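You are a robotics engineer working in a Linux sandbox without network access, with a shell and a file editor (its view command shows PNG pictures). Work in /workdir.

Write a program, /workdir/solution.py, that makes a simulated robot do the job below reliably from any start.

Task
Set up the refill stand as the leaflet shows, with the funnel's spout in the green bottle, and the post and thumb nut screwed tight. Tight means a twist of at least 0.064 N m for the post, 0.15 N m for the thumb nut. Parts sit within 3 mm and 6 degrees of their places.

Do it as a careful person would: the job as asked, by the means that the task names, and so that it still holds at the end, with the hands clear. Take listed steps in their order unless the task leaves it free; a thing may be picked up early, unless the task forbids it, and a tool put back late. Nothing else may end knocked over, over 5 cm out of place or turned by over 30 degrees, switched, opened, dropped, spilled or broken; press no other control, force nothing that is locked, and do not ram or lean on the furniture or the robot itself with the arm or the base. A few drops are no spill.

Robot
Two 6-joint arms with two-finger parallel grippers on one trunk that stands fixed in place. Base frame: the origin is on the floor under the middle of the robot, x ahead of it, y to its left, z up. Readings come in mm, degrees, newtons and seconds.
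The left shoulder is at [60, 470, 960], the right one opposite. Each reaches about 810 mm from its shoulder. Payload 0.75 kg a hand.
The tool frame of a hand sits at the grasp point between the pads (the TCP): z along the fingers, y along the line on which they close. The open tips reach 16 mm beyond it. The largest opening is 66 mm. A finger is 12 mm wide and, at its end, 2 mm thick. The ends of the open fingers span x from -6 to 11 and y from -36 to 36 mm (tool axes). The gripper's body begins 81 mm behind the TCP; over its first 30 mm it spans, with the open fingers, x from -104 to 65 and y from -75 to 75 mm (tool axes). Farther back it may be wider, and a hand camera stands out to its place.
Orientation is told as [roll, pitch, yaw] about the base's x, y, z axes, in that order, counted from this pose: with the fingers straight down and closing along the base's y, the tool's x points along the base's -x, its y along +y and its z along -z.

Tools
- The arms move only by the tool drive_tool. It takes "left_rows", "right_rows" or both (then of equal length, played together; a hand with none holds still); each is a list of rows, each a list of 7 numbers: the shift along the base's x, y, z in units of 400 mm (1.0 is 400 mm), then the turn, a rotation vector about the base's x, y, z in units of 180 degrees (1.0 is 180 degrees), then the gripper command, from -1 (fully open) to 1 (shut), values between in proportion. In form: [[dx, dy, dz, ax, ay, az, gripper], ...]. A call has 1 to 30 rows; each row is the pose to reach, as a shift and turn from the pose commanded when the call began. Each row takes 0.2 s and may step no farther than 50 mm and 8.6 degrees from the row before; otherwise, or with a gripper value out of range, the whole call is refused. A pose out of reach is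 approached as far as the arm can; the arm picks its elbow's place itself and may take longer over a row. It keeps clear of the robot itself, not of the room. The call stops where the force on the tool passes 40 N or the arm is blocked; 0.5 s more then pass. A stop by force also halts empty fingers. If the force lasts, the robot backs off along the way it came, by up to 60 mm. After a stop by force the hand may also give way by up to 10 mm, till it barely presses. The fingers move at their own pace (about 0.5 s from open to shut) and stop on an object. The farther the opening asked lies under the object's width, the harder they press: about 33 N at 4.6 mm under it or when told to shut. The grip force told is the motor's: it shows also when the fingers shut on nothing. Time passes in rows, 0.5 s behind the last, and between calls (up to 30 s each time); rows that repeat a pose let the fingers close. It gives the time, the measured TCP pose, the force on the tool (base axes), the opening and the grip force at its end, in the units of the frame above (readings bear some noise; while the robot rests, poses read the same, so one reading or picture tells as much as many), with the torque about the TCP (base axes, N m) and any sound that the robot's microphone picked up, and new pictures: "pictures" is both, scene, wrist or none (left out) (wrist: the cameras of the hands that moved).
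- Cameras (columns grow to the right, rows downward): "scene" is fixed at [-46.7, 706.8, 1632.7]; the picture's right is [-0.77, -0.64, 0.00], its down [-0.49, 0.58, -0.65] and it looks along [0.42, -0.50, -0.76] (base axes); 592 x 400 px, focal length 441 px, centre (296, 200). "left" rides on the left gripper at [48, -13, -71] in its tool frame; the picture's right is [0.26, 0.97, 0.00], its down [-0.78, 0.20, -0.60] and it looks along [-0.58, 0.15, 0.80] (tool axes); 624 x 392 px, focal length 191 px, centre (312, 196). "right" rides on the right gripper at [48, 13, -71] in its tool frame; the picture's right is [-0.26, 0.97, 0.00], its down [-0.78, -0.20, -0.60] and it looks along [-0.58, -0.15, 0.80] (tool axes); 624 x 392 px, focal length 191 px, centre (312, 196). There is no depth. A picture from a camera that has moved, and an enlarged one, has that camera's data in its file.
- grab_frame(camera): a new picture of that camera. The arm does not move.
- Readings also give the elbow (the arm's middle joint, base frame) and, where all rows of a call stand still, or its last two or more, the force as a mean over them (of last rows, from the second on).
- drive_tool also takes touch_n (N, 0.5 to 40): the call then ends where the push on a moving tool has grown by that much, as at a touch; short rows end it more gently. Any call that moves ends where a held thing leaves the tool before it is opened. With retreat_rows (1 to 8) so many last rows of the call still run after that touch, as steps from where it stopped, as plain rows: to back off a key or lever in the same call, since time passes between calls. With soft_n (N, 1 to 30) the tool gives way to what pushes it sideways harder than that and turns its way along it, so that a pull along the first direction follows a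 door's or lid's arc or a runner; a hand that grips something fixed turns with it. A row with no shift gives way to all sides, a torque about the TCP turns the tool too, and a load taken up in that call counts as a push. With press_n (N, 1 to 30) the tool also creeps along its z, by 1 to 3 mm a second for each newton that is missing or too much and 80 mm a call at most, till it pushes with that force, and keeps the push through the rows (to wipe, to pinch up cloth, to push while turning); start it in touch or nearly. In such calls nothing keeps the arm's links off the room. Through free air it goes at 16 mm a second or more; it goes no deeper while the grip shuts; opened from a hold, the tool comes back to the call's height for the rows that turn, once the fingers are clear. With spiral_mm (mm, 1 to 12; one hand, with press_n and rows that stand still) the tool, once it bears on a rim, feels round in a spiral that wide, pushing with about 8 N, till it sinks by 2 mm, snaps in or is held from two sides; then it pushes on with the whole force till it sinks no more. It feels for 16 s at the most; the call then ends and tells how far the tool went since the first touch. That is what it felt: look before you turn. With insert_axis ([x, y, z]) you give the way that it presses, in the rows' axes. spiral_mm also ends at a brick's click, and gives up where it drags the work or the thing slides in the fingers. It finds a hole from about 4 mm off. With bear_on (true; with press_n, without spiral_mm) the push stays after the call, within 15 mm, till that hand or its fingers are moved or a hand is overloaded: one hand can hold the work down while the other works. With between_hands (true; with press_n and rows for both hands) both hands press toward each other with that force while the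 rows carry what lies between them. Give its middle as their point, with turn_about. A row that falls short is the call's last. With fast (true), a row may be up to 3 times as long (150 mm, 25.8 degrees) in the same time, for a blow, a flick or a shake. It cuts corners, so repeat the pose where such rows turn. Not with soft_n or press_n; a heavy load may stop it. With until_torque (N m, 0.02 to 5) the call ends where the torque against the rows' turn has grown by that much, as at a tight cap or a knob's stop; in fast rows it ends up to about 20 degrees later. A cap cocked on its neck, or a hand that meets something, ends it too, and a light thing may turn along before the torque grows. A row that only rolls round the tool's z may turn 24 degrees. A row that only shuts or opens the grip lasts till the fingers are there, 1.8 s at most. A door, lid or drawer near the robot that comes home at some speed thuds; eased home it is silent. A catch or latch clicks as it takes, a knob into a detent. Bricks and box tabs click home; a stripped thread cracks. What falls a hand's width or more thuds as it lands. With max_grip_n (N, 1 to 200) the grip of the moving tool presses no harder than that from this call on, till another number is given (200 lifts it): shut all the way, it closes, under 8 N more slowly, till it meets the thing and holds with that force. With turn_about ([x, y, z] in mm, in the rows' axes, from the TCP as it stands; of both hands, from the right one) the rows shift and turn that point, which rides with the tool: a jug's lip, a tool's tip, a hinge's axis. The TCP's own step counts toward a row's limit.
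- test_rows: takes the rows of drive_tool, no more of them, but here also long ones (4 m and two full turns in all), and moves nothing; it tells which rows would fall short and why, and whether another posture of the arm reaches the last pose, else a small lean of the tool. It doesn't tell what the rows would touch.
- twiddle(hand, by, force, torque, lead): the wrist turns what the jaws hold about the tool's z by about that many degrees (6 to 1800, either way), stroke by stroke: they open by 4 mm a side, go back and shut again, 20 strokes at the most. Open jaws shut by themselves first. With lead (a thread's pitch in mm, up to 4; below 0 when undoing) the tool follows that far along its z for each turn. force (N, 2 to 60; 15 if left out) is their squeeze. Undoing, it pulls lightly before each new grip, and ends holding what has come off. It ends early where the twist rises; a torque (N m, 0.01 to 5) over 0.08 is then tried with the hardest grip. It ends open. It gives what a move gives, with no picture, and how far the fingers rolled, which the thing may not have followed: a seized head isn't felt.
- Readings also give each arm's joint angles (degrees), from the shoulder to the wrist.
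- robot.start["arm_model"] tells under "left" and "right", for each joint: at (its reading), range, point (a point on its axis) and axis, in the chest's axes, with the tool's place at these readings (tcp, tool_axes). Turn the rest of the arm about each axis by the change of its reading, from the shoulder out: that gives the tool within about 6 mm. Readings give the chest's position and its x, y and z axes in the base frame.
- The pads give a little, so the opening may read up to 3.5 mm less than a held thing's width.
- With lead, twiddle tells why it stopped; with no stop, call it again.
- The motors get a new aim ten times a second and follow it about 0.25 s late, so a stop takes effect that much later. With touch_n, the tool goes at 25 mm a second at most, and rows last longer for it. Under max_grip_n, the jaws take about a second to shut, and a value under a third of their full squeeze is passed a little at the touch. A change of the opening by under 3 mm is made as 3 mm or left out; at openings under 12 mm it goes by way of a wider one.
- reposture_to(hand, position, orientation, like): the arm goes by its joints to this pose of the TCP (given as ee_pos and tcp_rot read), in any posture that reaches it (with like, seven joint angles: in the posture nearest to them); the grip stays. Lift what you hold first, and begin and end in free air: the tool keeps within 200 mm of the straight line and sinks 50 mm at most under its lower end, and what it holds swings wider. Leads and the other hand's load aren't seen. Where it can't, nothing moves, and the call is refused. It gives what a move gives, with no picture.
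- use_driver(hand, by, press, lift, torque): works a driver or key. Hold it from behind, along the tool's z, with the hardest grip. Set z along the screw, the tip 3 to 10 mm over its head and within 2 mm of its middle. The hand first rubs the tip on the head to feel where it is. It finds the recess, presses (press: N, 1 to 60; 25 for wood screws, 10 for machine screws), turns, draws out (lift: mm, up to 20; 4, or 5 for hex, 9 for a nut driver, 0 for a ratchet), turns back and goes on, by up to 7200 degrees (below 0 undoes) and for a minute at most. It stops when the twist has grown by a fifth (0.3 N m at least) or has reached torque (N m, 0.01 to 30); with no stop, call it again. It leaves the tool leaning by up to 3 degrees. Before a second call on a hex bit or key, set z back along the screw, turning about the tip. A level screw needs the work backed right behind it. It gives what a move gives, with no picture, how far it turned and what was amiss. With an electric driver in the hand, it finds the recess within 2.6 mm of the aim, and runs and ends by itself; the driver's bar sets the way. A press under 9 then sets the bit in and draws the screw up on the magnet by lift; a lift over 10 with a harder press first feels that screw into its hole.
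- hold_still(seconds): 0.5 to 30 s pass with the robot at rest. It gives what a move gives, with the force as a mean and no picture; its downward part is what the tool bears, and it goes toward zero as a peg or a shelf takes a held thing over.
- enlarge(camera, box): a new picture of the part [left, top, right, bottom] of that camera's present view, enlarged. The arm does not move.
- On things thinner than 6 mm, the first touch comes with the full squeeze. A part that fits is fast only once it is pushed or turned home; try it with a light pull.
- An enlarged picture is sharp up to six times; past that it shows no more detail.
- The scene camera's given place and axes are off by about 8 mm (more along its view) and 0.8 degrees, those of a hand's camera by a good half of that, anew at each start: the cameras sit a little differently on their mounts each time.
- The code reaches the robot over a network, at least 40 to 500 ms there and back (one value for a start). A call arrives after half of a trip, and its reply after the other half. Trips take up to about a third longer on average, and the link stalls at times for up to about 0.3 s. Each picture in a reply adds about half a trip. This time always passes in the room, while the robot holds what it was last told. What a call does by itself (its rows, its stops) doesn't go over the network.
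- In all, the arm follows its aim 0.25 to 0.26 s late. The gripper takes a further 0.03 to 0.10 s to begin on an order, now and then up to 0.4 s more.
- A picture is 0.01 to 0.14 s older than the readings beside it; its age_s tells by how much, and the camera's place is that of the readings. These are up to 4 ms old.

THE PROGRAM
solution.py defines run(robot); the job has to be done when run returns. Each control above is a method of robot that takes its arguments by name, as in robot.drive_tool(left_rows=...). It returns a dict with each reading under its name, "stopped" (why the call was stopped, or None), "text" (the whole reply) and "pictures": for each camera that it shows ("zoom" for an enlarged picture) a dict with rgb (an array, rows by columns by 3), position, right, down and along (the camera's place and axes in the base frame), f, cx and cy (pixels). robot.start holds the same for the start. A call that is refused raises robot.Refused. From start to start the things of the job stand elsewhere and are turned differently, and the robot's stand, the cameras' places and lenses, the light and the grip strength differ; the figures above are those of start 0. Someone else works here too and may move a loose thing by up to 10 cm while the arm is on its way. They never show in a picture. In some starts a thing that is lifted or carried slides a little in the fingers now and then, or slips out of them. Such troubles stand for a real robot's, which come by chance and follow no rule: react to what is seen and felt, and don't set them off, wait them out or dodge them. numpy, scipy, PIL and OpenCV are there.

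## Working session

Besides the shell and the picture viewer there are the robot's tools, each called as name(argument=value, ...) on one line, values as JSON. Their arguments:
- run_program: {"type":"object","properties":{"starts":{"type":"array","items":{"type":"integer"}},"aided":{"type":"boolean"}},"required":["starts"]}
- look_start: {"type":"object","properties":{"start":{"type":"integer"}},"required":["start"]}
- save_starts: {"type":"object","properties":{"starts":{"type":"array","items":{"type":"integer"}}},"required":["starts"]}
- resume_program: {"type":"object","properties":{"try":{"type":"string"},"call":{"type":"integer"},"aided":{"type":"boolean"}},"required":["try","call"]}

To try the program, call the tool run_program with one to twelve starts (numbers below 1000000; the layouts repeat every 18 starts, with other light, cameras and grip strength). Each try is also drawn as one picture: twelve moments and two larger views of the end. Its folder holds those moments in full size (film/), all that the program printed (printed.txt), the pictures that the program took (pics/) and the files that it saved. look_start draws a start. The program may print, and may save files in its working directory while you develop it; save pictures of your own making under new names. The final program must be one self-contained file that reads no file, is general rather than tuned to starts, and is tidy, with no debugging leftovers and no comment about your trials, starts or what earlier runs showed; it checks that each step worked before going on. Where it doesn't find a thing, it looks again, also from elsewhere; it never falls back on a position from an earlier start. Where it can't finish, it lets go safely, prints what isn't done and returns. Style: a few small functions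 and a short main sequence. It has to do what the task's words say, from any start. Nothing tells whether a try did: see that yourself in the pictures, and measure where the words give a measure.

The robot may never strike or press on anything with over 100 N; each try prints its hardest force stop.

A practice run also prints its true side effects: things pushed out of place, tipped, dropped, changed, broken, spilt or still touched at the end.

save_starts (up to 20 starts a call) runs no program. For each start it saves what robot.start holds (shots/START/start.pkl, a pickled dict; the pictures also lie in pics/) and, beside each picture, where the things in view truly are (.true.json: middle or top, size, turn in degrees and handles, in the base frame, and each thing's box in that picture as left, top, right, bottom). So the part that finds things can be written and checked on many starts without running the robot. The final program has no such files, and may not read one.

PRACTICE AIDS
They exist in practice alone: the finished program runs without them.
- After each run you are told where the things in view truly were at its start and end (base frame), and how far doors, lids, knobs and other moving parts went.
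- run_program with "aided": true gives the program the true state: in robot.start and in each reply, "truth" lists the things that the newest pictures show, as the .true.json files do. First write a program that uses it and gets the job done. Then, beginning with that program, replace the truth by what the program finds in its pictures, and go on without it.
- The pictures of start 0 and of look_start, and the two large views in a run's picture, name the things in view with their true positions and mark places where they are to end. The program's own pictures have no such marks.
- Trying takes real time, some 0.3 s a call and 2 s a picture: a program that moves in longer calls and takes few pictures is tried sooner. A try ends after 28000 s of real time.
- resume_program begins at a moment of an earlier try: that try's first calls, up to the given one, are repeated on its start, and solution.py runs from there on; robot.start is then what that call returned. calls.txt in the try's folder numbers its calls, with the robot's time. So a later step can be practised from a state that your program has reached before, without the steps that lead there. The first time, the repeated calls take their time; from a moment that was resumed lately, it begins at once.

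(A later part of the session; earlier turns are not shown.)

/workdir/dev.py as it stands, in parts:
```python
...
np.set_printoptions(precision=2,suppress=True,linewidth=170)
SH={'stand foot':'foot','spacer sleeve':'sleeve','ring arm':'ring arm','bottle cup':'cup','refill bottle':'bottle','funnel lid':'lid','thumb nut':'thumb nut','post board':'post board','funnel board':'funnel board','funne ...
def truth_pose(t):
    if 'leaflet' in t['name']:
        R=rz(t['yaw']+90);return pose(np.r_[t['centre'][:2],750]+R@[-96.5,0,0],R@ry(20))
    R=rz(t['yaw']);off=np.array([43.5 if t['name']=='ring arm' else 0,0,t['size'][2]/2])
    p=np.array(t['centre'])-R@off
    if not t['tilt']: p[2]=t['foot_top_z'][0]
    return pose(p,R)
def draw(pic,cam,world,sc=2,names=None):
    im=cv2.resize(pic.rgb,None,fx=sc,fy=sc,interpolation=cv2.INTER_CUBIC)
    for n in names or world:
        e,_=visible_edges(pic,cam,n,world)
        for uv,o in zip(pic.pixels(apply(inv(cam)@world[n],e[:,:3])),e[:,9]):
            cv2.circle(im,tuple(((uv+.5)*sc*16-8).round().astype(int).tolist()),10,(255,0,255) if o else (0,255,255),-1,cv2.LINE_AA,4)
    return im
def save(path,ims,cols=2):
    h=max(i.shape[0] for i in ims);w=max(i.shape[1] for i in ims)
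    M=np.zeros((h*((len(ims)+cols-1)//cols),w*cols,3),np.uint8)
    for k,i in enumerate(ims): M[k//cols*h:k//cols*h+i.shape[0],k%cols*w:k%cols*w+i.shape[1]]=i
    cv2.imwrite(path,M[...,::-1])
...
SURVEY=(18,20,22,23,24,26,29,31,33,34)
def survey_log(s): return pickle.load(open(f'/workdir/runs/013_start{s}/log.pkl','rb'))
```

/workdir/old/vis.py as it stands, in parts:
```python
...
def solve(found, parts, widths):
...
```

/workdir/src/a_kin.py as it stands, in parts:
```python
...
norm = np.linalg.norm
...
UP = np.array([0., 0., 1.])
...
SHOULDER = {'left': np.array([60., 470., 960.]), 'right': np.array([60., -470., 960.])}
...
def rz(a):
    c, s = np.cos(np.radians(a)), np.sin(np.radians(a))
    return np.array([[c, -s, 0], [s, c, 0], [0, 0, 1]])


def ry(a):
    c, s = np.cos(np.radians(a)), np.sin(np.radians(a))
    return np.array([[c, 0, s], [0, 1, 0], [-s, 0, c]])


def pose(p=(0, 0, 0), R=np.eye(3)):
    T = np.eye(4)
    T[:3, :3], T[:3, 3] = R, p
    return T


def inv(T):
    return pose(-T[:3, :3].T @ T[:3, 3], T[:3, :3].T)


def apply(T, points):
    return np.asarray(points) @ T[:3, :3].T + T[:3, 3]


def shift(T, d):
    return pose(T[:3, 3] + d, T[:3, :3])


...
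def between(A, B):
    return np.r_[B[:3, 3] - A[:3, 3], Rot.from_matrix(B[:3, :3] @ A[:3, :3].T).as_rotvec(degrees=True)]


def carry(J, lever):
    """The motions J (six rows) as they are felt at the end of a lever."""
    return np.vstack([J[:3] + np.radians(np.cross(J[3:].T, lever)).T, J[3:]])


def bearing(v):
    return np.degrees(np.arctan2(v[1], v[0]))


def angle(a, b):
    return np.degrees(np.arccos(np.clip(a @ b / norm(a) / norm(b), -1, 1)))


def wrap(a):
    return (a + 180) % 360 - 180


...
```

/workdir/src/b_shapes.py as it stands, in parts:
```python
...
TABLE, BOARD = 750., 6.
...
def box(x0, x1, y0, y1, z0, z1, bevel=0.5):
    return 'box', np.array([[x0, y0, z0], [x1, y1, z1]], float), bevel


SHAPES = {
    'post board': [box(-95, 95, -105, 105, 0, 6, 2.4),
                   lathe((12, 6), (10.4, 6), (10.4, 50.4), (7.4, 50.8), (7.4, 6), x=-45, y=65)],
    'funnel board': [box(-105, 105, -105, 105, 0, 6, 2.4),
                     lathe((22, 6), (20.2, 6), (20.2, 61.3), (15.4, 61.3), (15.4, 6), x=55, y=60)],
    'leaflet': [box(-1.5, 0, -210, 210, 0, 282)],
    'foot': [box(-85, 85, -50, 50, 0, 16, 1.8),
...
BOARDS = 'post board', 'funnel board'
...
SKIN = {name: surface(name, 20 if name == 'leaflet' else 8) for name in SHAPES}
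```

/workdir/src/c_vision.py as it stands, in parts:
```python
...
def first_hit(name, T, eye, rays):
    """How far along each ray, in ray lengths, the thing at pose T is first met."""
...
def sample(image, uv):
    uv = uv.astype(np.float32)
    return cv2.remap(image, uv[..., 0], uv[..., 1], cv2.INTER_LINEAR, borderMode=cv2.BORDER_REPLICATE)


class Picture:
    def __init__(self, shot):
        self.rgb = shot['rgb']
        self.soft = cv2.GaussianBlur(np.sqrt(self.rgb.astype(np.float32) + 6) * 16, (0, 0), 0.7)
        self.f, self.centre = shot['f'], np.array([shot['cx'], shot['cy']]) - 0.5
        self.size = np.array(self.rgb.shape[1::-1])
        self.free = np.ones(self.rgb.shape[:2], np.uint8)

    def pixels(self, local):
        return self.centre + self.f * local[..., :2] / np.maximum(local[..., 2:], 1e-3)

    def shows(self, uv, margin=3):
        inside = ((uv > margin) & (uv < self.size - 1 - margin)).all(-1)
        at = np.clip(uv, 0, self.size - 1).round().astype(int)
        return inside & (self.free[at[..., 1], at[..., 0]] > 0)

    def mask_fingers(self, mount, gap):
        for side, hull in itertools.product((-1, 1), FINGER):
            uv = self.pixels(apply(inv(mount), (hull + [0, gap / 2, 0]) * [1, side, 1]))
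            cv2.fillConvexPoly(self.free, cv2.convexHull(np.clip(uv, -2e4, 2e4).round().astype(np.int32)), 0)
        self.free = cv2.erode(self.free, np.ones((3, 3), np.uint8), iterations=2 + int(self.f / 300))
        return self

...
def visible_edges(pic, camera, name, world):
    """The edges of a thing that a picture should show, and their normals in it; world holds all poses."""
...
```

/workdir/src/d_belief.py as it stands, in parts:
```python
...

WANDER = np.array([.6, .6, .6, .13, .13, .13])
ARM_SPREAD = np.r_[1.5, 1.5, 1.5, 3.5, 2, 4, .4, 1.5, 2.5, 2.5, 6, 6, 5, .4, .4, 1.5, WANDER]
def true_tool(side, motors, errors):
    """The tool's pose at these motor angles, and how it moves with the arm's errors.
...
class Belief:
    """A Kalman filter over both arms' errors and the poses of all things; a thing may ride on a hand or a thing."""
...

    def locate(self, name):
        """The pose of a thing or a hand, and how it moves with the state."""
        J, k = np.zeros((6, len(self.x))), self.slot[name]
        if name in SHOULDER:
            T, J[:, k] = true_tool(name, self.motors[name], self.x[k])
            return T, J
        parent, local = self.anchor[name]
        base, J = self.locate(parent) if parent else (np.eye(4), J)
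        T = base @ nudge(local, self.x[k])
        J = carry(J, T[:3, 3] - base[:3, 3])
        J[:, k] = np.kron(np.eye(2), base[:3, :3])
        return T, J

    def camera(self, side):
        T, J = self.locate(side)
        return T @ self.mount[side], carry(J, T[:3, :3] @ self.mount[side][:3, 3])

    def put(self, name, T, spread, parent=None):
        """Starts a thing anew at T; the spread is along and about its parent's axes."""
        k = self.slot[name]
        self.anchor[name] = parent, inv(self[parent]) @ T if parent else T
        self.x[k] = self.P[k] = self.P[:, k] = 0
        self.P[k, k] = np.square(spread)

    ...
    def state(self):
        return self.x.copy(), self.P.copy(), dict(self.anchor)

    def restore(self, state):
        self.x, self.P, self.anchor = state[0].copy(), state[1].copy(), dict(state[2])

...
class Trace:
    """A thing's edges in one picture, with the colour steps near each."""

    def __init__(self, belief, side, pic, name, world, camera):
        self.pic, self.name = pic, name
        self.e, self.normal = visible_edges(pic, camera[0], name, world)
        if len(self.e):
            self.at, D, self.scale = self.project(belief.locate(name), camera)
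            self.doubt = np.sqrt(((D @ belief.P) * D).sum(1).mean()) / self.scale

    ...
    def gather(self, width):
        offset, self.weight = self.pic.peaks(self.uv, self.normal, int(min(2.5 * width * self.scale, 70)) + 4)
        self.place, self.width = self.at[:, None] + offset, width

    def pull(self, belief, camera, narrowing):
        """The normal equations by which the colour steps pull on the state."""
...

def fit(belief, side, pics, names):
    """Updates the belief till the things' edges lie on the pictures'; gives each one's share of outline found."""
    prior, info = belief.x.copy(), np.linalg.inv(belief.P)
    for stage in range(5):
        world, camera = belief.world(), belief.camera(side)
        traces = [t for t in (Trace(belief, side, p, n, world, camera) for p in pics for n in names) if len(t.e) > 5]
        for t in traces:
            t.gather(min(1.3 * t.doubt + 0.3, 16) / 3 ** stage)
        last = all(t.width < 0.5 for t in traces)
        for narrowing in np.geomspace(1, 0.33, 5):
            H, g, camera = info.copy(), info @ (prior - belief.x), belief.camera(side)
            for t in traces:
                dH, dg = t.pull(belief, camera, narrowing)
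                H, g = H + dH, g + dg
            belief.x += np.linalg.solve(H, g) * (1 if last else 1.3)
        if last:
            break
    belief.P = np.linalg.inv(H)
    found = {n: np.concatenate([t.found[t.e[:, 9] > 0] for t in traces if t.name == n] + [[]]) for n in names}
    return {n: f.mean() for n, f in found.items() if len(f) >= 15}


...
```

View /workdir/v/a.png

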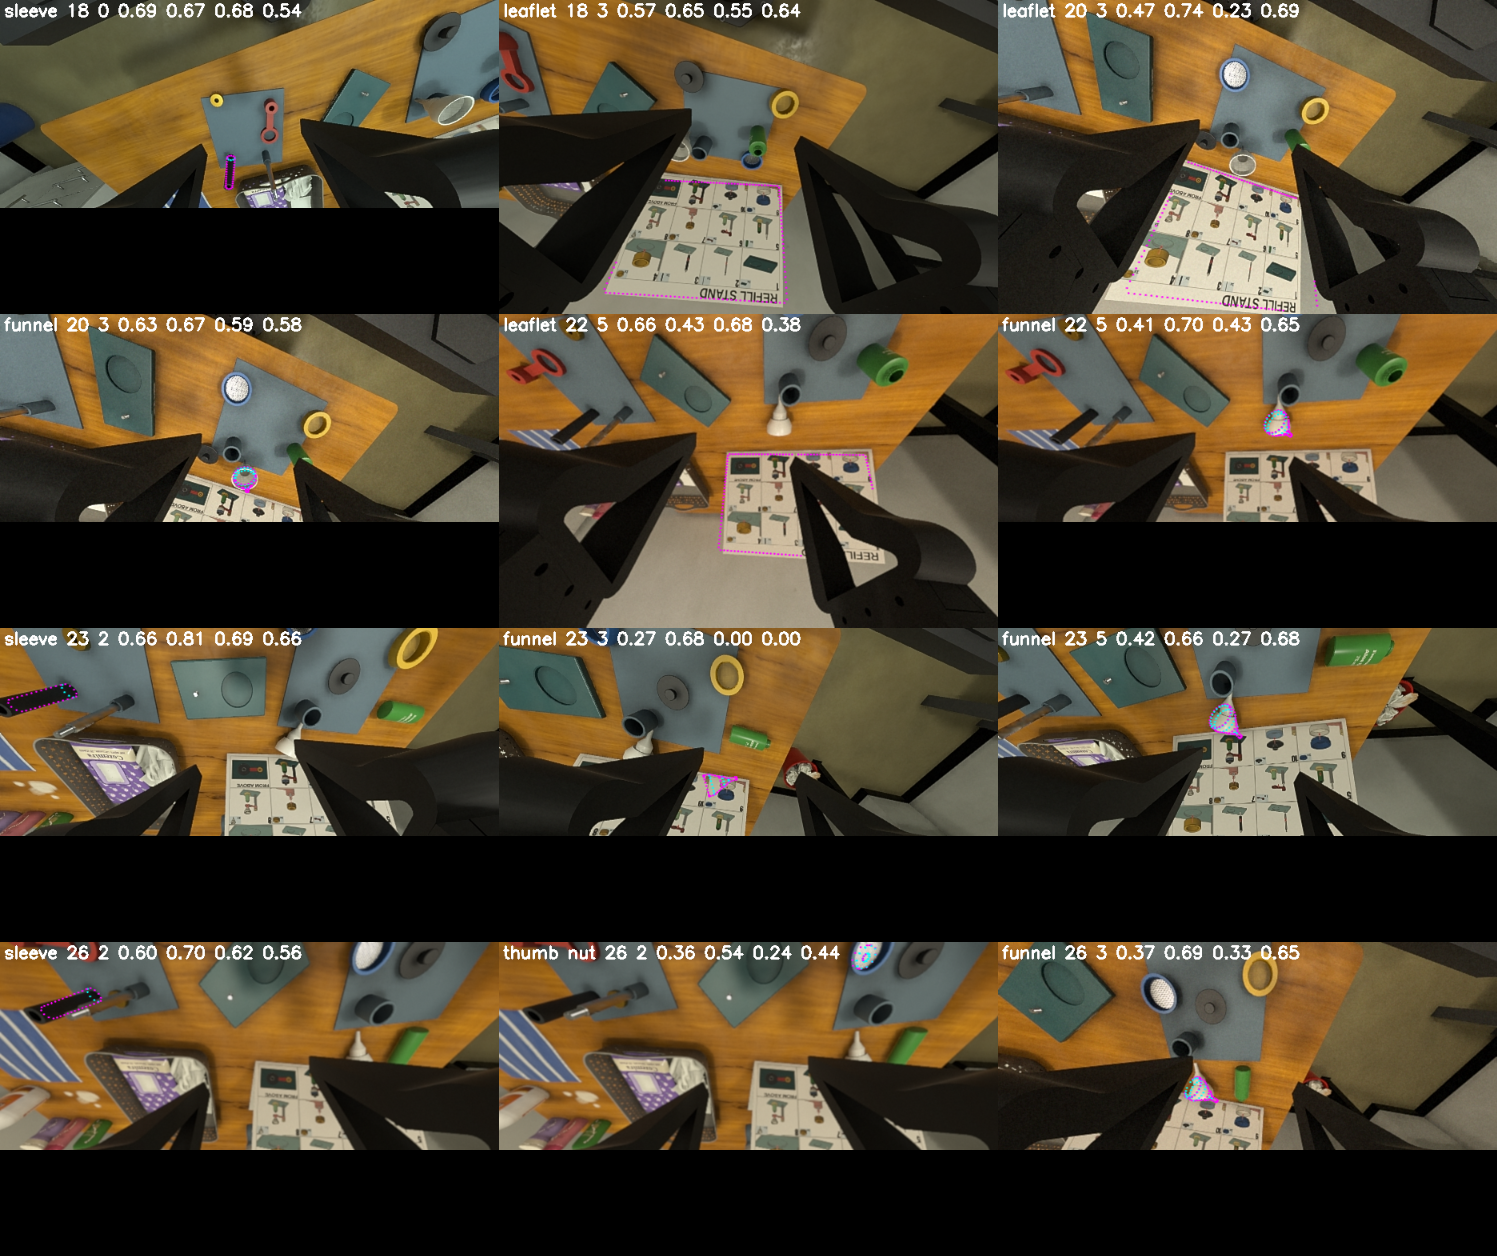

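```bash
cd /workdir && cat > t5.py <<'E'
from dev import *
M=pickle.load(open('mounts.pkl','rb'));F=pickle.load(open('fitted.pkl','rb'))
from scipy.optimize import minimize
data=[]
for s in SURVEY:
    L=survey_log(s);TR={SH[t['name']]:t for l in L for t in l['truth'] if t['name'] in SH and 'size' in t}
    for k in (2,3,4,5):
        l=L[k];pic=Picture(l['shots'][0]).mask_fingers(M[s,l['side']],l['gap'])
        g=cv2.GaussianBlur(pic.soft,(0,0),1.2)[...,2].copy()
        data.append((pic,g,F[s,k][0],pose(np.r_[TR['leaflet']['centre'][:2],750],rz(TR['leaflet']['yaw']+90))))
print(TR['leaflet'])
def sc(P,out):
    tot=0
    for pic,g,cam,T in data:
        a=pic.pixels(apply(inv(cam)@T,P));b=pic.pixels(apply(inv(cam)@T,P+out));n=(b-a)/norm(b-a,axis=1,keepdims=True)
        ok=pic.shows(a,4);tot+=(np.clip(sample(g,(a-1.5*n)[None])-sample(g,(a+1.5*n)[None]),-40,40)[0]*ok).sum()
    return tot/1000
y=np.linspace(-200,200,40)
print('bottom',[(x,round(sc(np.c_[x+0*y,y,0*y],np.array([-1,0,0.])))) for x in range(-110,-80,2)])
r=sorted([(round(sc(np.c_[x+0*y,y,z+0*y],np.array([.3,0,1.])),1),x,z) for x in range(-20,30,4) for z in range(250,290,3)])[::-1][:6];print('top',r)
t=np.linspace(.05,.95,40)
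for sg in(-1,1): print('side',[(w,round(sc(np.c_[-96.5*(1-t),sg*w+0*t,265*t],np.array([0,sg,0.])))) for w in range(200,222,2)])
E
python3 t5.py
```

```text
{'name': 'refill stand leaflet', 'centre': [663.0, 68.0, 883.0], 'size': [420.0, 193.0, 265.0], 'yaw': -90.0, 'tilt': 0, 'foot_top_z': [750.0, 1015.0]}
bottom [(-110, -3), (-108, -3), (-106, -1), (-104, 2), (-102, 8), (-100, 19), (-98, 33), (-96, 40), (-94, 42), (-92, 41), (-90, 34), (-88, 23), (-86, 13), (-84, 7), (-82, 2)]
top [(np.float32(13.6), 20, 274), (np.float32(13.1), 24, 274), (np.float32(12.8), 28, 271), (np.float32(12.3), 16, 274), (np.float32(11.6), 8, 277), (np.float32(11.1), 28, 274)]
side [(200, 1), (202, 4), (204, 8), (206, 11), (208, 14), (210, 14), (212, 14), (214, 12), (216, 10), (218, 7), (220, 5)]
side [(200, 5), (202, 9), (204, 14), (206, 19), (208, 20), (210, 17), (212, 13), (214, 9), (216, 5), (218, 1), (220, -1)]
```

```bash
cd /workdir && python3 - <<'E'
s=open('src/b_shapes.py').read()
s=s.replace("box(-1.5, 0, -210, 210, 0, 282)","box(0, 1.5, -210, 210, 0, 297)")
open('src/b_shapes.py','w').write(s)
s=open('dev.py').read()
s=s.replace("R@[-96.5,0,0],R@ry(20)","R@[-94,0,0],R@ry(22.4)")
open('dev.py','w').write(s)

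s=open('src/c_vision.py').read()
s=s.replace('''    def __init__(self, shot):
        self.rgb = shot['rgb']
''','''    """A hand camera's picture, with the motor angles at which it was taken."""

    def __init__(self, shot, side, motors):
        self.rgb, self.side, self.motors = shot['rgb'], side, motors
''')
open('src/c_vision.py','w').write(s)

s=open('src/d_belief.py').read()
s=s.replace('''    def locate(self, name):
        """The pose of a thing or a hand, and how it moves with the state."""
        J, k = np.zeros((6, len(self.x))), self.slot[name]
        if name in SHOULDER:
            T, J[:, k] = true_tool(name, self.motors[name], self.x[k])
''','''    def locate(self, name, motors=None):
        """The pose of a thing or a hand, and how it moves with the state."""
        J, k = np.zeros((6, len(self.x))), self.slot[name]
        if name in SHOULDER:
            T, J[:, k] = true_tool(name, self.motors[name] if motors is None else motors, self.x[k])
''')
s=s.replace('''    def camera(self, side):
        T, J = self.locate(side)
        return T @ self.mount[side], carry(J, T[:3, :3] @ self.mount[side][:3, 3])
''','''    def camera(self, pic):
        (T, J), mount = self.locate(pic.side, pic.motors), self.mount[pic.side]
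        return T @ mount, carry(J, T[:3, :3] @ mount[:3, 3])
''')
s=s.replace("def __init__(self, belief, side, pic, name, world, camera):","def __init__(self, belief, pic, name, world, camera):")
a=s.index("def fit(")
s=s[:a]+'''def fit(belief, pics, names, widest=16):
    """Updates the belief till the things' edges lie on the pictures'; gives each one's share of outline found."""
    prior, info = belief.x.copy(), np.linalg.inv(belief.P)
    for stage in range(5):
        world, cameras = belief.world(), {p: belief.camera(p) for p in pics}
        traces = [t for t in (Trace(belief, p, n, world, cameras[p]) for p in pics for n in names) if len(t.e) > 5]
        for t in traces:
            t.gather(min(1.3 * t.doubt + 0.3, widest) / 3 ** stage)
        last = all(t.width < 0.5 for t in traces)
        for narrowing in np.geomspace(1, 0.33, 5):
            H, g, cameras = info.copy(), info @ (prior - belief.x), {p: belief.camera(p) for p in pics}
            for t in traces:
                dH, dg = t.pull(belief, cameras[t.pic], narrowing)
                H, g = H + dH, g + dg
            belief.x += np.linalg.solve(H, g) * (1 if last else 1.3)
        if last:
            break
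    belief.P = np.linalg.inv(H)
    found = {n: np.concatenate([t.found[t.e[:, 9] > 0] for t in traces if t.name == n] + [[]]) for n in names}
    return {n: f.mean() for n, f in found.items() if len(f) >= 15}


def observe(belief, pics, names, widest=16):
    """Like fit, but what does not look as it should is left out of the update."""
    before = belief.state()
    scores = fit(belief, pics, names, widest)
    good = [n for n in scores if scores[n] > LIKE]
    if len(good) < len(scores):
        belief.restore(before)
        scores.update(fit(belief, pics, good, widest))
    return scores
'''
s=s.replace("WANDER = np","LIKE = 0.45\nWANDER = np",1)
open('src/d_belief.py','w').write(s)
E
cat > src/f_find.py <<'E'
# ---------------------------------------------------------------- finding the things

# Mean and spread of log(red / green), log(blue / green) and log(brightness).
TINTS = {'wood': (.37, -.85, 4.5, .055, .2, .3), 'board': (-.11, 0, 4.6, .03, .03, .25),
         'teal': (-.23, -.07, 4.5, .06, .04, .3), 'black': (.02, -.09, 3.5, .08, .08, .3),
         'grey': (0, -.08, 4.25, .04, .04, .22), 'white': (.03, -.14, 4.95, .04, .05, .3),
         'glare': (0, -.03, 5.5, .05, .15, .12), 'red': (.74, -.19, 4.4, .2, .1, .45),
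         'yellow': (.19, -.9, 4.8, .055, .35, .5), 'green': (-.45, -.67, 4.1, .15, .17, .4),
         'blue': (-.4, .35, 4.2, .12, .12, .5)}
LOOKS = {'post board': ['board'], 'funnel board': ['board'], 'leaflet': ['white', 'glare'], 'foot': ['teal'],
         'post': ['grey', 'white', 'glare', 'black'], 'sleeve': ['black'], 'cup': ['yellow'], 'bottle': ['green'],
         'ring arm': ['red'], 'thumb nut': ['yellow', 'glare'], 'funnel': ['white', 'glare'], 'strainer': ['blue'],
         'lid': ['grey']}
TILTS = {'leaflet': [22], 'post': [0, 90], 'sleeve': [0, 90], 'bottle': [0, 90], 'funnel': [0, 71]}
YAWS = {'leaflet': range(-30, 31, 3), 'foot': range(0, 360, 6), 'ring arm': range(0, 360, 8),
        **{board: range(-120, -59, 4) for board in BOARDS}}
REGIONS = {'post board': ((240, 560), (-450, -150)), 'funnel board': ((240, 560), (0, 350)),
           'leaflet': ((500, 800), (-150, 400))}
WORKTOP = (190, 680), (-600, 460)


def floor_at(belief, places):
    """The height of the table or of a board under each place."""
    height = np.full(np.shape(places)[:-1], TABLE)
    for board in filter(belief.__contains__, BOARDS):
        height[(np.abs(apply(inv(belief[board]), places)) < SHAPES[board][0][1][1])[..., :2].all(-1)] += BOARD
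    return height


def grid(x, y, step):
    return np.mgrid[x[0]:x[1] + 0.1:step, y[0]:y[1] + 0.1:step, 0:1].reshape(3, -1).T


def read(pic, camera, image, points, unseen=0):
    """An image's values where the picture shows these points."""
    uv = pic.pixels(apply(inv(camera), points)).reshape(-1, 2)
    values, shown = np.full((len(uv),) + image.shape[2:], unseen, np.float32), np.nonzero(pic.shows(uv))[0]
    for k in range(0, len(shown), 30000):
        values[shown[k:k + 30000]] = sample(image, uv[None, shown[k:k + 30000]])[0]
    return values.reshape(points.shape[:-1] + image.shape[2:])


def tint_shares(pic, camera):
    """How likely each pixel is to have each tint. The table and the boards tell the camera's colour cast."""
    r, g, b = np.log(cv2.GaussianBlur(pic.rgb.astype(np.float32), (0, 0), 0.9) + 8).transpose(2, 0, 1)
    x, tints = np.dstack([r - g, b - g, (r + g + b) / 3]), np.array(list(TINTS.values()), np.float32)
    top = read(pic, camera, x, grid((250, 500), (-450, 350), 6) + TABLE * UP)
    for width in (2, 1.5, 1):
        miss = top[:, None] - tints[:2, :3]
        w = np.exp(-0.5 * ((miss / tints[:2, 3:] / width) ** 2).sum(2))[..., None] / tints[:2, 3:] ** 2
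        cast = (w * miss).sum((0, 1)) / (w.sum((0, 1)) + 10 / tints[1, 3:] ** 2)
        x, top = x - cast, top - cast
    like = np.array([np.exp(-0.5 * (((x - t[:3]) / t[3:]) ** 2).sum(2)) for t in tints])
    return dict(zip(TINTS, like / (like.sum(0) + 0.02)))


class Clues:
    """What a wide picture tells of one thing: where its colour is, and where edges are."""

    def __init__(self, belief, pic, name):
        self.belief, self.pic, self.name, self.camera = belief, pic, name, belief.camera(pic)[0]
        pic.shares = pic.shares or tint_shares(pic, self.camera)
        size = np.ptp(SKIN[name], axis=0).max()
        self.step, blur = 3 + size / 35, 1 + size / 140
        self.colour = sum(pic.shares[t] for t in LOOKS[name])
        self.blob = self.colour * (1 - 0.7 * cv2.blur(self.colour, (int(size * 2),) * 2))
        soft = cv2.GaussianBlur(pic.soft, (0, 0), blur)
        gv, gu = np.gradient(3 * soft - 2 * soft.mean(2, keepdims=True), axis=(0, 1))
        doubled = np.dstack([(gu * gu - gv * gv).mean(2), 2 * (gu * gv).mean(2)])
        strength = norm(doubled, axis=2, keepdims=True) + 1e-6
        self.edges = doubled / strength * np.minimum(np.sqrt(strength) * blur / 7, 1)

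    def at(self, image, points, unseen=0):
        return read(self.pic, self.camera, image, points, unseen)

    def places(self, tilt):
        """Where, over the table and before the leaflet, the thing's middle may be."""
        places, eye, shares = grid(*REGIONS.get(self.name, WORKTOP), self.step), self.camera[:3, 3], self.pic.shares
        height = (SKIN[self.name] @ ry(tilt).T)[:, 2]
        places[:, 2] = TABLE
        if self.name not in REGIONS:
            places[:, 2] = floor_at(self.belief, places)
            top = cv2.blur(shares['wood'] + shares['board'] + shares['teal'], (61, 61))
            places = places[self.at(top, places, 1) > 0.2] + UP * (height.mean() - height.min())
            places = places[self.at(cv2.dilate(self.blob, np.ones((11, 11))), places) > 0.25]
            if 'leaflet' in self.belief:
                return places[first_hit('leaflet', self.belief['leaflet'], eye, places - eye) > 1.03]
            return places
        return places + UP * (height.mean() - height.min())

    def guesses(self):
        """Poses in which the thing would cover most of its colour."""
        middle, out = SKIN[self.name].mean(0), []
        body = SKIN[self.name][np.linspace(0, len(SKIN[self.name]) - 1, 50).astype(int)] - middle
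        for tilt in TILTS.get(self.name, [0]):
            places, found = self.places(tilt), []
            yaws = YAWS.get(self.name, range(0, 360, 12) if tilt else [0])
            for R in (rz(yaw) @ ry(tilt) for yaw in yaws if len(places)):
                cover = self.at(self.blob, places[:, None] + body @ R.T, 0.15).mean(1)
                for _ in range(2 if len(yaws) > 1 else 10):
                    k = cover.argmax()
                    found.append((cover[k], pose(places[k] - R @ middle, R)))
                    cover[norm(places - places[k], axis=1) < 25] = 0
            out += [T for cover, T in sorted(found, key=lambda f: -f[0])[:40] if cover > 0.5 * max(f[0] for f in found)]
        return out

    def support(self, T, shifts):
        """The sum of how well edges and colour bear out the thing's edges, for each shift of T; and their weight."""
        e, normal = visible_edges(self.pic, self.camera, self.name, {self.name: T})
        weight, outline = 0.4 + 0.6 * e[:, 9], e[e[:, 9] > 0]
        doubled = np.c_[normal[:, 0] ** 2 - normal[:, 1] ** 2, 2 * normal.prod(1)] * weight[:, None]
        hair = outline[:, 6:9] / norm(outline[:, 6:9], axis=1, keepdims=True) * self.step / 1.5
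        inside, outside = (self.at(self.colour, apply(T, outline[:, :3] + d) + shifts) for d in (-hair, hair))
        along = (self.at(self.edges, apply(T, e[:, :3]) + shifts) * doubled).sum((1, 2))
        return 0.6 * along + 0.4 * (inside * (1 - 0.6 * outside)).mean(1) * weight.sum() if len(outline) else 0 * along, weight.sum()


def rank(belief, pics, name):
    """The poses that the pictures suggest for a thing, with their scores, the likeliest first."""
    clues, ranked = [Clues(belief, pic, name) for pic in pics], []
    span = -3 * clues[0].step, 3 * clues[0].step
    shifts, guesses = grid(span, span, clues[0].step / 2)[:, None], []
    for T in (T for c in clues for T in c.guesses()):
        if all(np.abs(between(T, G) / [8, 8, 8, 1, 1, 1]).max() > 1 for G in guesses):
            guesses.append(T)
            votes = [c.support(T, shifts) for c in clues]
            score = sum(v[0] for v in votes) / (sum(v[1] for v in votes) + 10)
            ranked.append((score.max(), shift(T, shifts[score.argmax(), 0])))
    return sorted(ranked, key=lambda r: -r[0])


def find(belief, pics, name):
    """Searches the pictures for a thing and puts it into the belief; true if it was found."""
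    belief.anchor.pop(name, None)
    start, best = belief.state(), (0.5, None)
    ranked = rank(belief, pics, name)
    for score, T in ranked[:4]:
        if score > max(0.33, 0.85 * ranked[0][0]):
            lean = 0.1 if name in BOARDS else 2 if name == 'leaflet' else 4
            belief.put(name, T, [30, 30, 0.3 if name in BOARDS else 3, lean, lean, 8])
            share = fit(belief, pics, [name], 3 + np.ptp(SKIN[name], axis=0).max() / 50).get(name, 0)
            if share * min(1, 0.5 + score) > best[0]:
                best = share * min(1, 0.5 + score), belief.state()
            belief.restore(start)
    belief.restore(best[1] or start)
    belief.dbg = [round(r[0], 2) for r in ranked[:4]], best[0]
    return best[1] is not None
E
sed -i 's/        self.free = np.ones(self.rgb.shape\[:2\], np.uint8)/        self.free, self.shares = np.ones(self.rgb.shape[:2], np.uint8), None/' src/c_vision.py
cat > t4.py <<'E'
from dev import *
M=pickle.load(open('mounts.pkl','rb'))
ims=[]
for s in (map(int,sys.argv[1:]) if sys.argv[1:] else SURVEY):
    L=survey_log(s);TR={SH[t['name']]:t for l in L for t in l['truth'] if t['name'] in SH and 'size' in t}
    B=Belief();P=[];t0=time.time();out=[]
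    for l in L:
        B.mount[l['side']]=M[s,l['side']];B.motors[l['side']]=l['q']
        P.append(Picture(l['shots'][0],l['side'],l['q']).mask_fingers(B.mount[l['side']],l['gap']))
    D={}
    for ps,b in ((P[:3],'post board'),(P[3:],'funnel board')):
        find(B,ps[:1],b);D[b]=B.dbg
        for p in (ps[2],ps[1]): observe(B,[p],[b])
    find(B,P[:3],'foot');D['foot']=B.dbg
    for p in P[3:]+P[2:3]: observe(B,[p],[n for n in B.anchor])
    for n in ('leaflet','cup','bottle','funnel','strainer','lid'): find(B,P[3:],n);D[n]=B.dbg
    for n in ('sleeve','ring arm','thumb nut'): find(B,P[:3],n);D[n]=B.dbg
    print(s,round(time.time()-t0))
    for n in D:
        if n not in B: print('   MISSING',n,D[n]);continue
        if n not in TR: continue
        mid=(SKIN[n].max(0)+SKIN[n].min(0))/2;T=B[n]
        d=apply(T,mid)-(TR[n]['centre'] if n!='leaflet' else apply(truth_pose(TR[n]),mid))
        if n=='post board': d0=d
        yaw=wrap(bearing(T[:,0])-TR[n]['yaw']) if n in('foot','ring arm')+BOARDS else 0
        tl=angle(T[:3,2],UP)-TR[n]['tilt']-22*(n=='leaflet')
        if norm(d-d0)>12 or abs(yaw)>4 or abs(tl)>6 or D[n][1]<.58 or n=='post board': print('  ',n,d,round(yaw),round(tl),np.array(D[n][0]),round(D[n][1],2))
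E
python3 t4.py
```

```text
18 21
   post board [ 7.99 -1.15  0.46] 0 0 [0.63 0.62 0.54 0.54] 0.81
   leaflet [ 4.21 51.06 -1.63] 0 2 [0.48 0.47 0.45 0.43] 0.56
20 21
   post board [ 3.5  -0.32  0.32] 0 0 [0.51 0.46 0.45 0.45] 0.81
   leaflet [10.35  2.02  1.32] 0 7 [0.57 0.49 0.39 0.37] 0.81
   thumb nut [ 3.77  0.1  -0.98] 0 11 [0.68 0.34 0.31 0.29] 0.85
22 20
   post board [3.32 0.88 0.32] 0 0 [0.61 0.61 0.57 0.53] 0.79
   leaflet [  7.62 109.41   0.01] 0 4 [0.52 0.52 0.51 0.49] 0.56
   MISSING strainer ([np.float64(0.35), np.float64(0.26), np.float64(0.2), np.float64(0.14)], 0.5)
23 19
   post board [4.51 2.02 0.64] 1 0 [0.71 0.7  0.65 0.64] 0.78
   MISSING leaflet ([np.float64(0.28), np.float64(0.27), np.float64(0.26), np.float64(0.24)], 0.5)
   strainer [ 0.16  3.82 -0.75] 0 -7 [0.38 0.29 0.29 0.28] 0.66
24 18
   post board [ 3.51 -2.99  0.7 ] -1 0 [0.67 0.67 0.62 0.6 ] 0.76
   MISSING leaflet ([np.float64(0.29), np.float64(0.28), np.float64(0.27), np.float64(0.27)], 0.5)
26 19
   post board [ 0.64 -2.67  0.56] 0 0 [0.58 0.57 0.57 0.5 ] 0.77
   MISSING leaflet ([np.float64(0.3), np.float64(0.3), np.float64(0.29), np.float64(0.28)], 0.5)
29 19
   post board [ 4.17 -2.13  0.51] -1 0 [0.65 0.65 0.6  0.58] 0.72
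   MISSING leaflet ([np.float64(0.23), np.float64(0.23), np.float64(0.23), np.float64(0.22)], 0.5)
   MISSING strainer ([np.float64(0.25), np.float64(0.24), np.float64(0.19), np.float64(0.17)], 0.5)
   thumb nut [ 4.07 -2.62 -1.71] 0 -11 [0.42 0.34 0.34 0.23] 0.58
31 19
   post board [3.21 2.59 0.51] 1 0 [0.67 0.65 0.65 0.63] 0.8
   MISSING leaflet ([np.float64(0.37), np.float64(0.36), np.float64(0.36), np.float64(0.36)], 0.5)
33 17
   post board [-2.5  -3.1   0.31] 0 0 [0.59 0.59 0.51 0.5 ] 0.75
   leaflet [22.4  -6.07  0.69] 0 9 [0.37 0.35 0.34 0.33] 0.51
   strainer [-1.25 -0.53 -5.82] 0 -6 [0.83 0.49 0.43 0.4 ] 0.82
   lid [-1.12  0.49 -2.99] 0 5 [0.56 0.47 0.35 0.26] 0.56
34 17
   post board [ 0.39 -0.27  0.43] 0 0 [0.67 0.64 0.62 0.59] 0.78
   MISSING leaflet ([np.float64(0.29), np.float64(0.28), np.float64(0.26), np.float64(0.25)], 0.5)
   MISSING funnel ([np.float64(0.32), np.float64(0.32), np.float64(0.3), np.float64(0.29)], 0.5)
```

```bash
cd /workdir && cat > t6.py <<'E'
from dev import *
M=pickle.load(open('mounts.pkl','rb'))
ims=[]
for s,n in ((23,'leaflet'),(22,'strainer'),(29,'strainer'),(34,'funnel')):
    L=survey_log(s);TR={SH[t['name']]:t for l in L for t in l['truth'] if t['name'] in SH and 'size' in t}
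    B=Belief();P=[]
    for l in L:
        B.mount[l['side']]=M[s,l['side']];B.motors[l['side']]=l['q']
        P.append(Picture(l['shots'][0],l['side'],l['q']).mask_fingers(B.mount[l['side']],l['gap']))
    ps=P[3:];b='funnel board'
    find(B,ps[:1],b)
    for p in (ps[2],ps[1]): observe(B,[p],[b])
    T=rank(B,ps,n)[0][1]
    W={b:B[b],n:T}
    print(T[:3,3],TR.get(n))
    for p in ps: ims.append(cv2.resize(draw(p,B.camera(p)[0],W,1),None,fx=.8,fy=.8))
save('v/a.png',ims,3)
E
python3 t6.py
```

```text
[672.42 -50.18 750.56] {'name': 'refill stand leaflet', 'centre': [627.0, 69.0, 883.0], 'size': [420.0, 193.0, 265.0], 'yaw': -87.0, 'tilt': 0, 'foot_top_z': [750.0, 1015.0]}
[343.69 135.83 756.  ] {'name': 'strainer', 'centre': [337.0, 131.0, 766.0], 'size': [58.0, 58.0, 21.0], 'yaw': -90.0, 'tilt': 0, 'foot_top_z': [756.0, 777.0]}
[574.21 203.36 750.  ] {'name': 'strainer', 'centre': [246.0, 56.0, 766.0], 'size': [58.0, 58.0, 21.0], 'yaw': -73.0, 'tilt': 0, 'foot_top_z': [756.0, 777.0]}
[625.62 116.81 754.63] {'name': 'funnel', 'centre': [271.0, 170.0, 798.0], 'size': [58.0, 58.0, 84.0], 'yaw': -2.0, 'tilt': 0, 'foot_top_z': [756.0, 840.0]}
```

View /workdir/v/a.png

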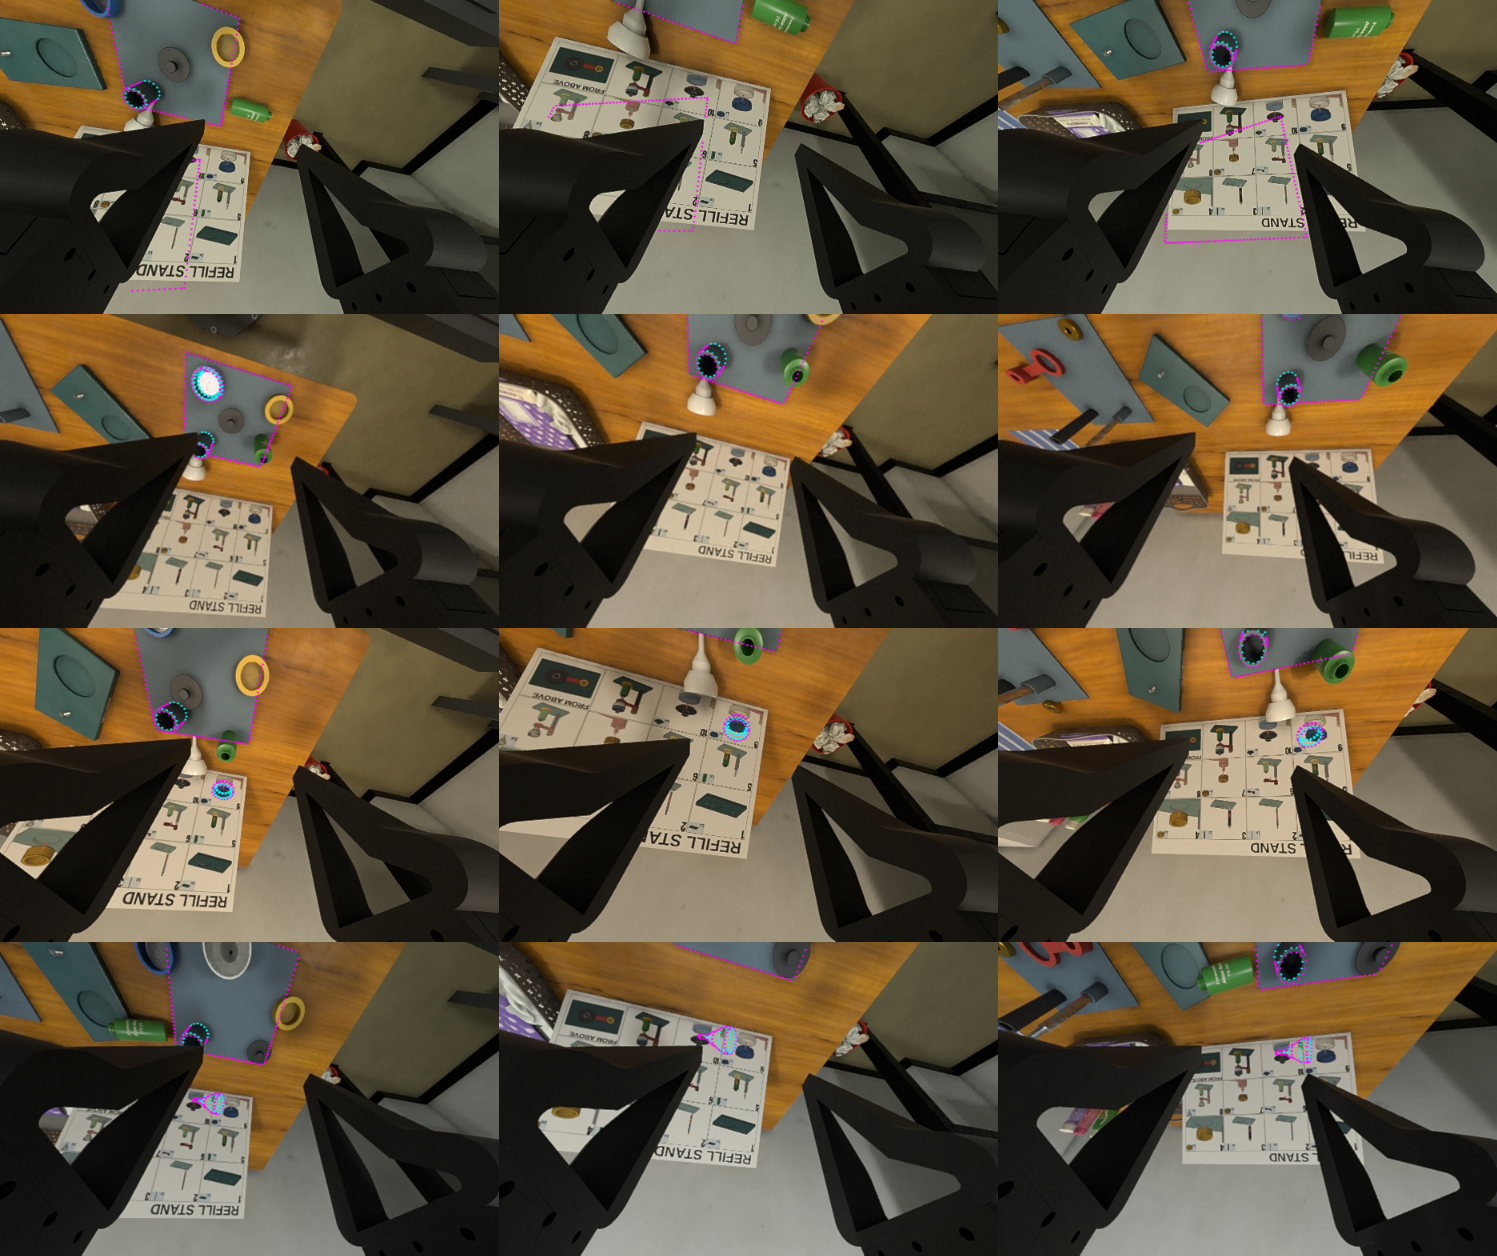

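```bash
cd /workdir && python3 - <<'E'
s=open('src/f_find.py').read()
s=s.replace('''        middle, out = SKIN[self.name].mean(0), []
        body = SKIN[self.name][np.linspace(0, len(SKIN[self.name]) - 1, 50).astype(int)] - middle
''','''        middle, out = SKIN[self.name].mean(0), []
        body, sign = SKIN[self.name][np.linspace(0, len(SKIN[self.name]) - 1, 50).astype(int)], np.ones(50)
        if self.name == 'leaflet':
            body = np.array(list(itertools.product([0], np.linspace(-228, 228, 16), (-18, 14, 50))))
            sign = np.where((np.abs(body[:, 1]) < 210) & (body[:, 2] > 0), 1., -1.)
''')
s=s.replace("cover = self.at(self.blob, places[:, None] + body @ R.T, 0.15).mean(1)","cover = self.at(self.blob, places[:, None] + (body - middle) @ R.T, 0.15) @ sign")
open('src/f_find.py','w').write(s)
E
python3 t4.py; python3 - <<'E'
import sys;sys.path.insert(0,'/workdir')
from dev import *
for s in range(18):
    TR={}
    for f in glob.glob(f'/workdir/shots/{s}/pics/*.true.json'):
        d=json.load(open(f));d=d if isinstance(d,list) else d.get('things') or list(d.values())[0]
        for t in d: TR[t['name']]=t
    b=next((t for n,t in TR.items() if 'basket' in n),None);pb=TR.get('post board')
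    if b and pb:
        T=truth_pose(pb);print(s,pb['centre'][:2],pb['yaw'],b.get('centre'),b.get('size'),b.get('yaw'),apply(inv(T),b['centre']).round())
E
```

```text
18 19
   post board [ 7.85 -2.15  0.44] 0 0 [0.63 0.62 0.54 0.54] 0.81
   leaflet [18.55  2.23  0.55] 0 7 [0.74 0.74 0.73 0.73] 0.81
20 19
   post board [ 3.35 -0.4   0.31] 0 0 [0.51 0.46 0.45 0.45] 0.81
   leaflet [10.3   1.93  1.28] 0 7 [0.75 0.75 0.75 0.67] 0.81
   thumb nut [ 3.62  0.03 -0.96] 0 11 [0.68 0.34 0.31 0.29] 0.85
22 17
   post board [3.63 0.81 0.32] 0 0 [0.61 0.61 0.57 0.53] 0.79
   leaflet [11.1   2.61  0.94] 0 7 [0.76 0.75 0.74 0.74] 0.81
23 19
   post board [4.16 1.66 0.59] 0 0 [0.71 0.7  0.65 0.64] 0.78
   leaflet [13.03  5.15  2.01] 0 7 [0.69 0.66 0.66 0.65] 0.79
   strainer [ 0.22  3.63 -0.79] 0 -7 [0.37 0.29 0.22] 0.65
24 20
   post board [ 3.37 -3.33  0.67] -1 0 [0.67 0.67 0.62 0.6 ] 0.76
   leaflet [16.69 -4.87  2.48] 0 7 [0.69 0.68 0.67 0.67] 0.8
26 19
   post board [ 0.99 -3.06  0.48] 0 0 [0.58 0.57 0.57 0.5 ] 0.77
   leaflet [13.07 -1.87  2.59] 0 7 [0.7  0.7  0.69 0.65] 0.78
29 21
   post board [ 4.14 -1.89  0.43] -1 0 [0.65 0.65 0.6  0.58] 0.72
   leaflet [16.54 -1.3   2.37] 0 7 [0.69 0.68 0.68 0.67] 0.77
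   MISSING strainer ([np.float64(0.17), np.float64(0.15), np.float64(0.12), np.float64(0.07)], 0.5)
   thumb nut [ 3.97 -2.23 -1.74] 0 -10 [0.42 0.35 0.34 0.22] 0.58
31 20
   post board [3.98 2.86 0.49] 1 0 [0.67 0.65 0.65 0.63] 0.8
   leaflet [10.89  5.96  0.58] 0 7 [0.65 0.61 0.61 0.56] 0.78
33 19
   post board [-2.37 -3.82  0.32] 0 0 [0.59 0.59 0.51 0.5 ] 0.75
   leaflet [ 9.69 -2.79  2.2 ] 0 8 [0.76 0.76 0.75 0.75] 0.78
   strainer [-0.99 -1.08 -5.65] 0 -6 [0.83 0.46 0.43 0.39] 0.82
   lid [-0.79 -0.1  -3.02] 0 5 [0.56 0.47 0.37 0.25] 0.57
34 19
   post board [ 0.49 -0.69  0.36] 0 0 [0.67 0.64 0.62 0.59] 0.78
   leaflet [12.95  0.14  1.5 ] 0 7 [0.73 0.72 0.71 0.69] 0.82
   MISSING funnel ([np.float64(0.34), np.float64(0.33), np.float64(0.31), np.float64(0.3)], 0.5)
4 [435.0, -307.0] -90.0 [773.0, -294.0, 788.0] [264.0, 351.0, 77.0] -90.0 [-13. 338.  38.]
```

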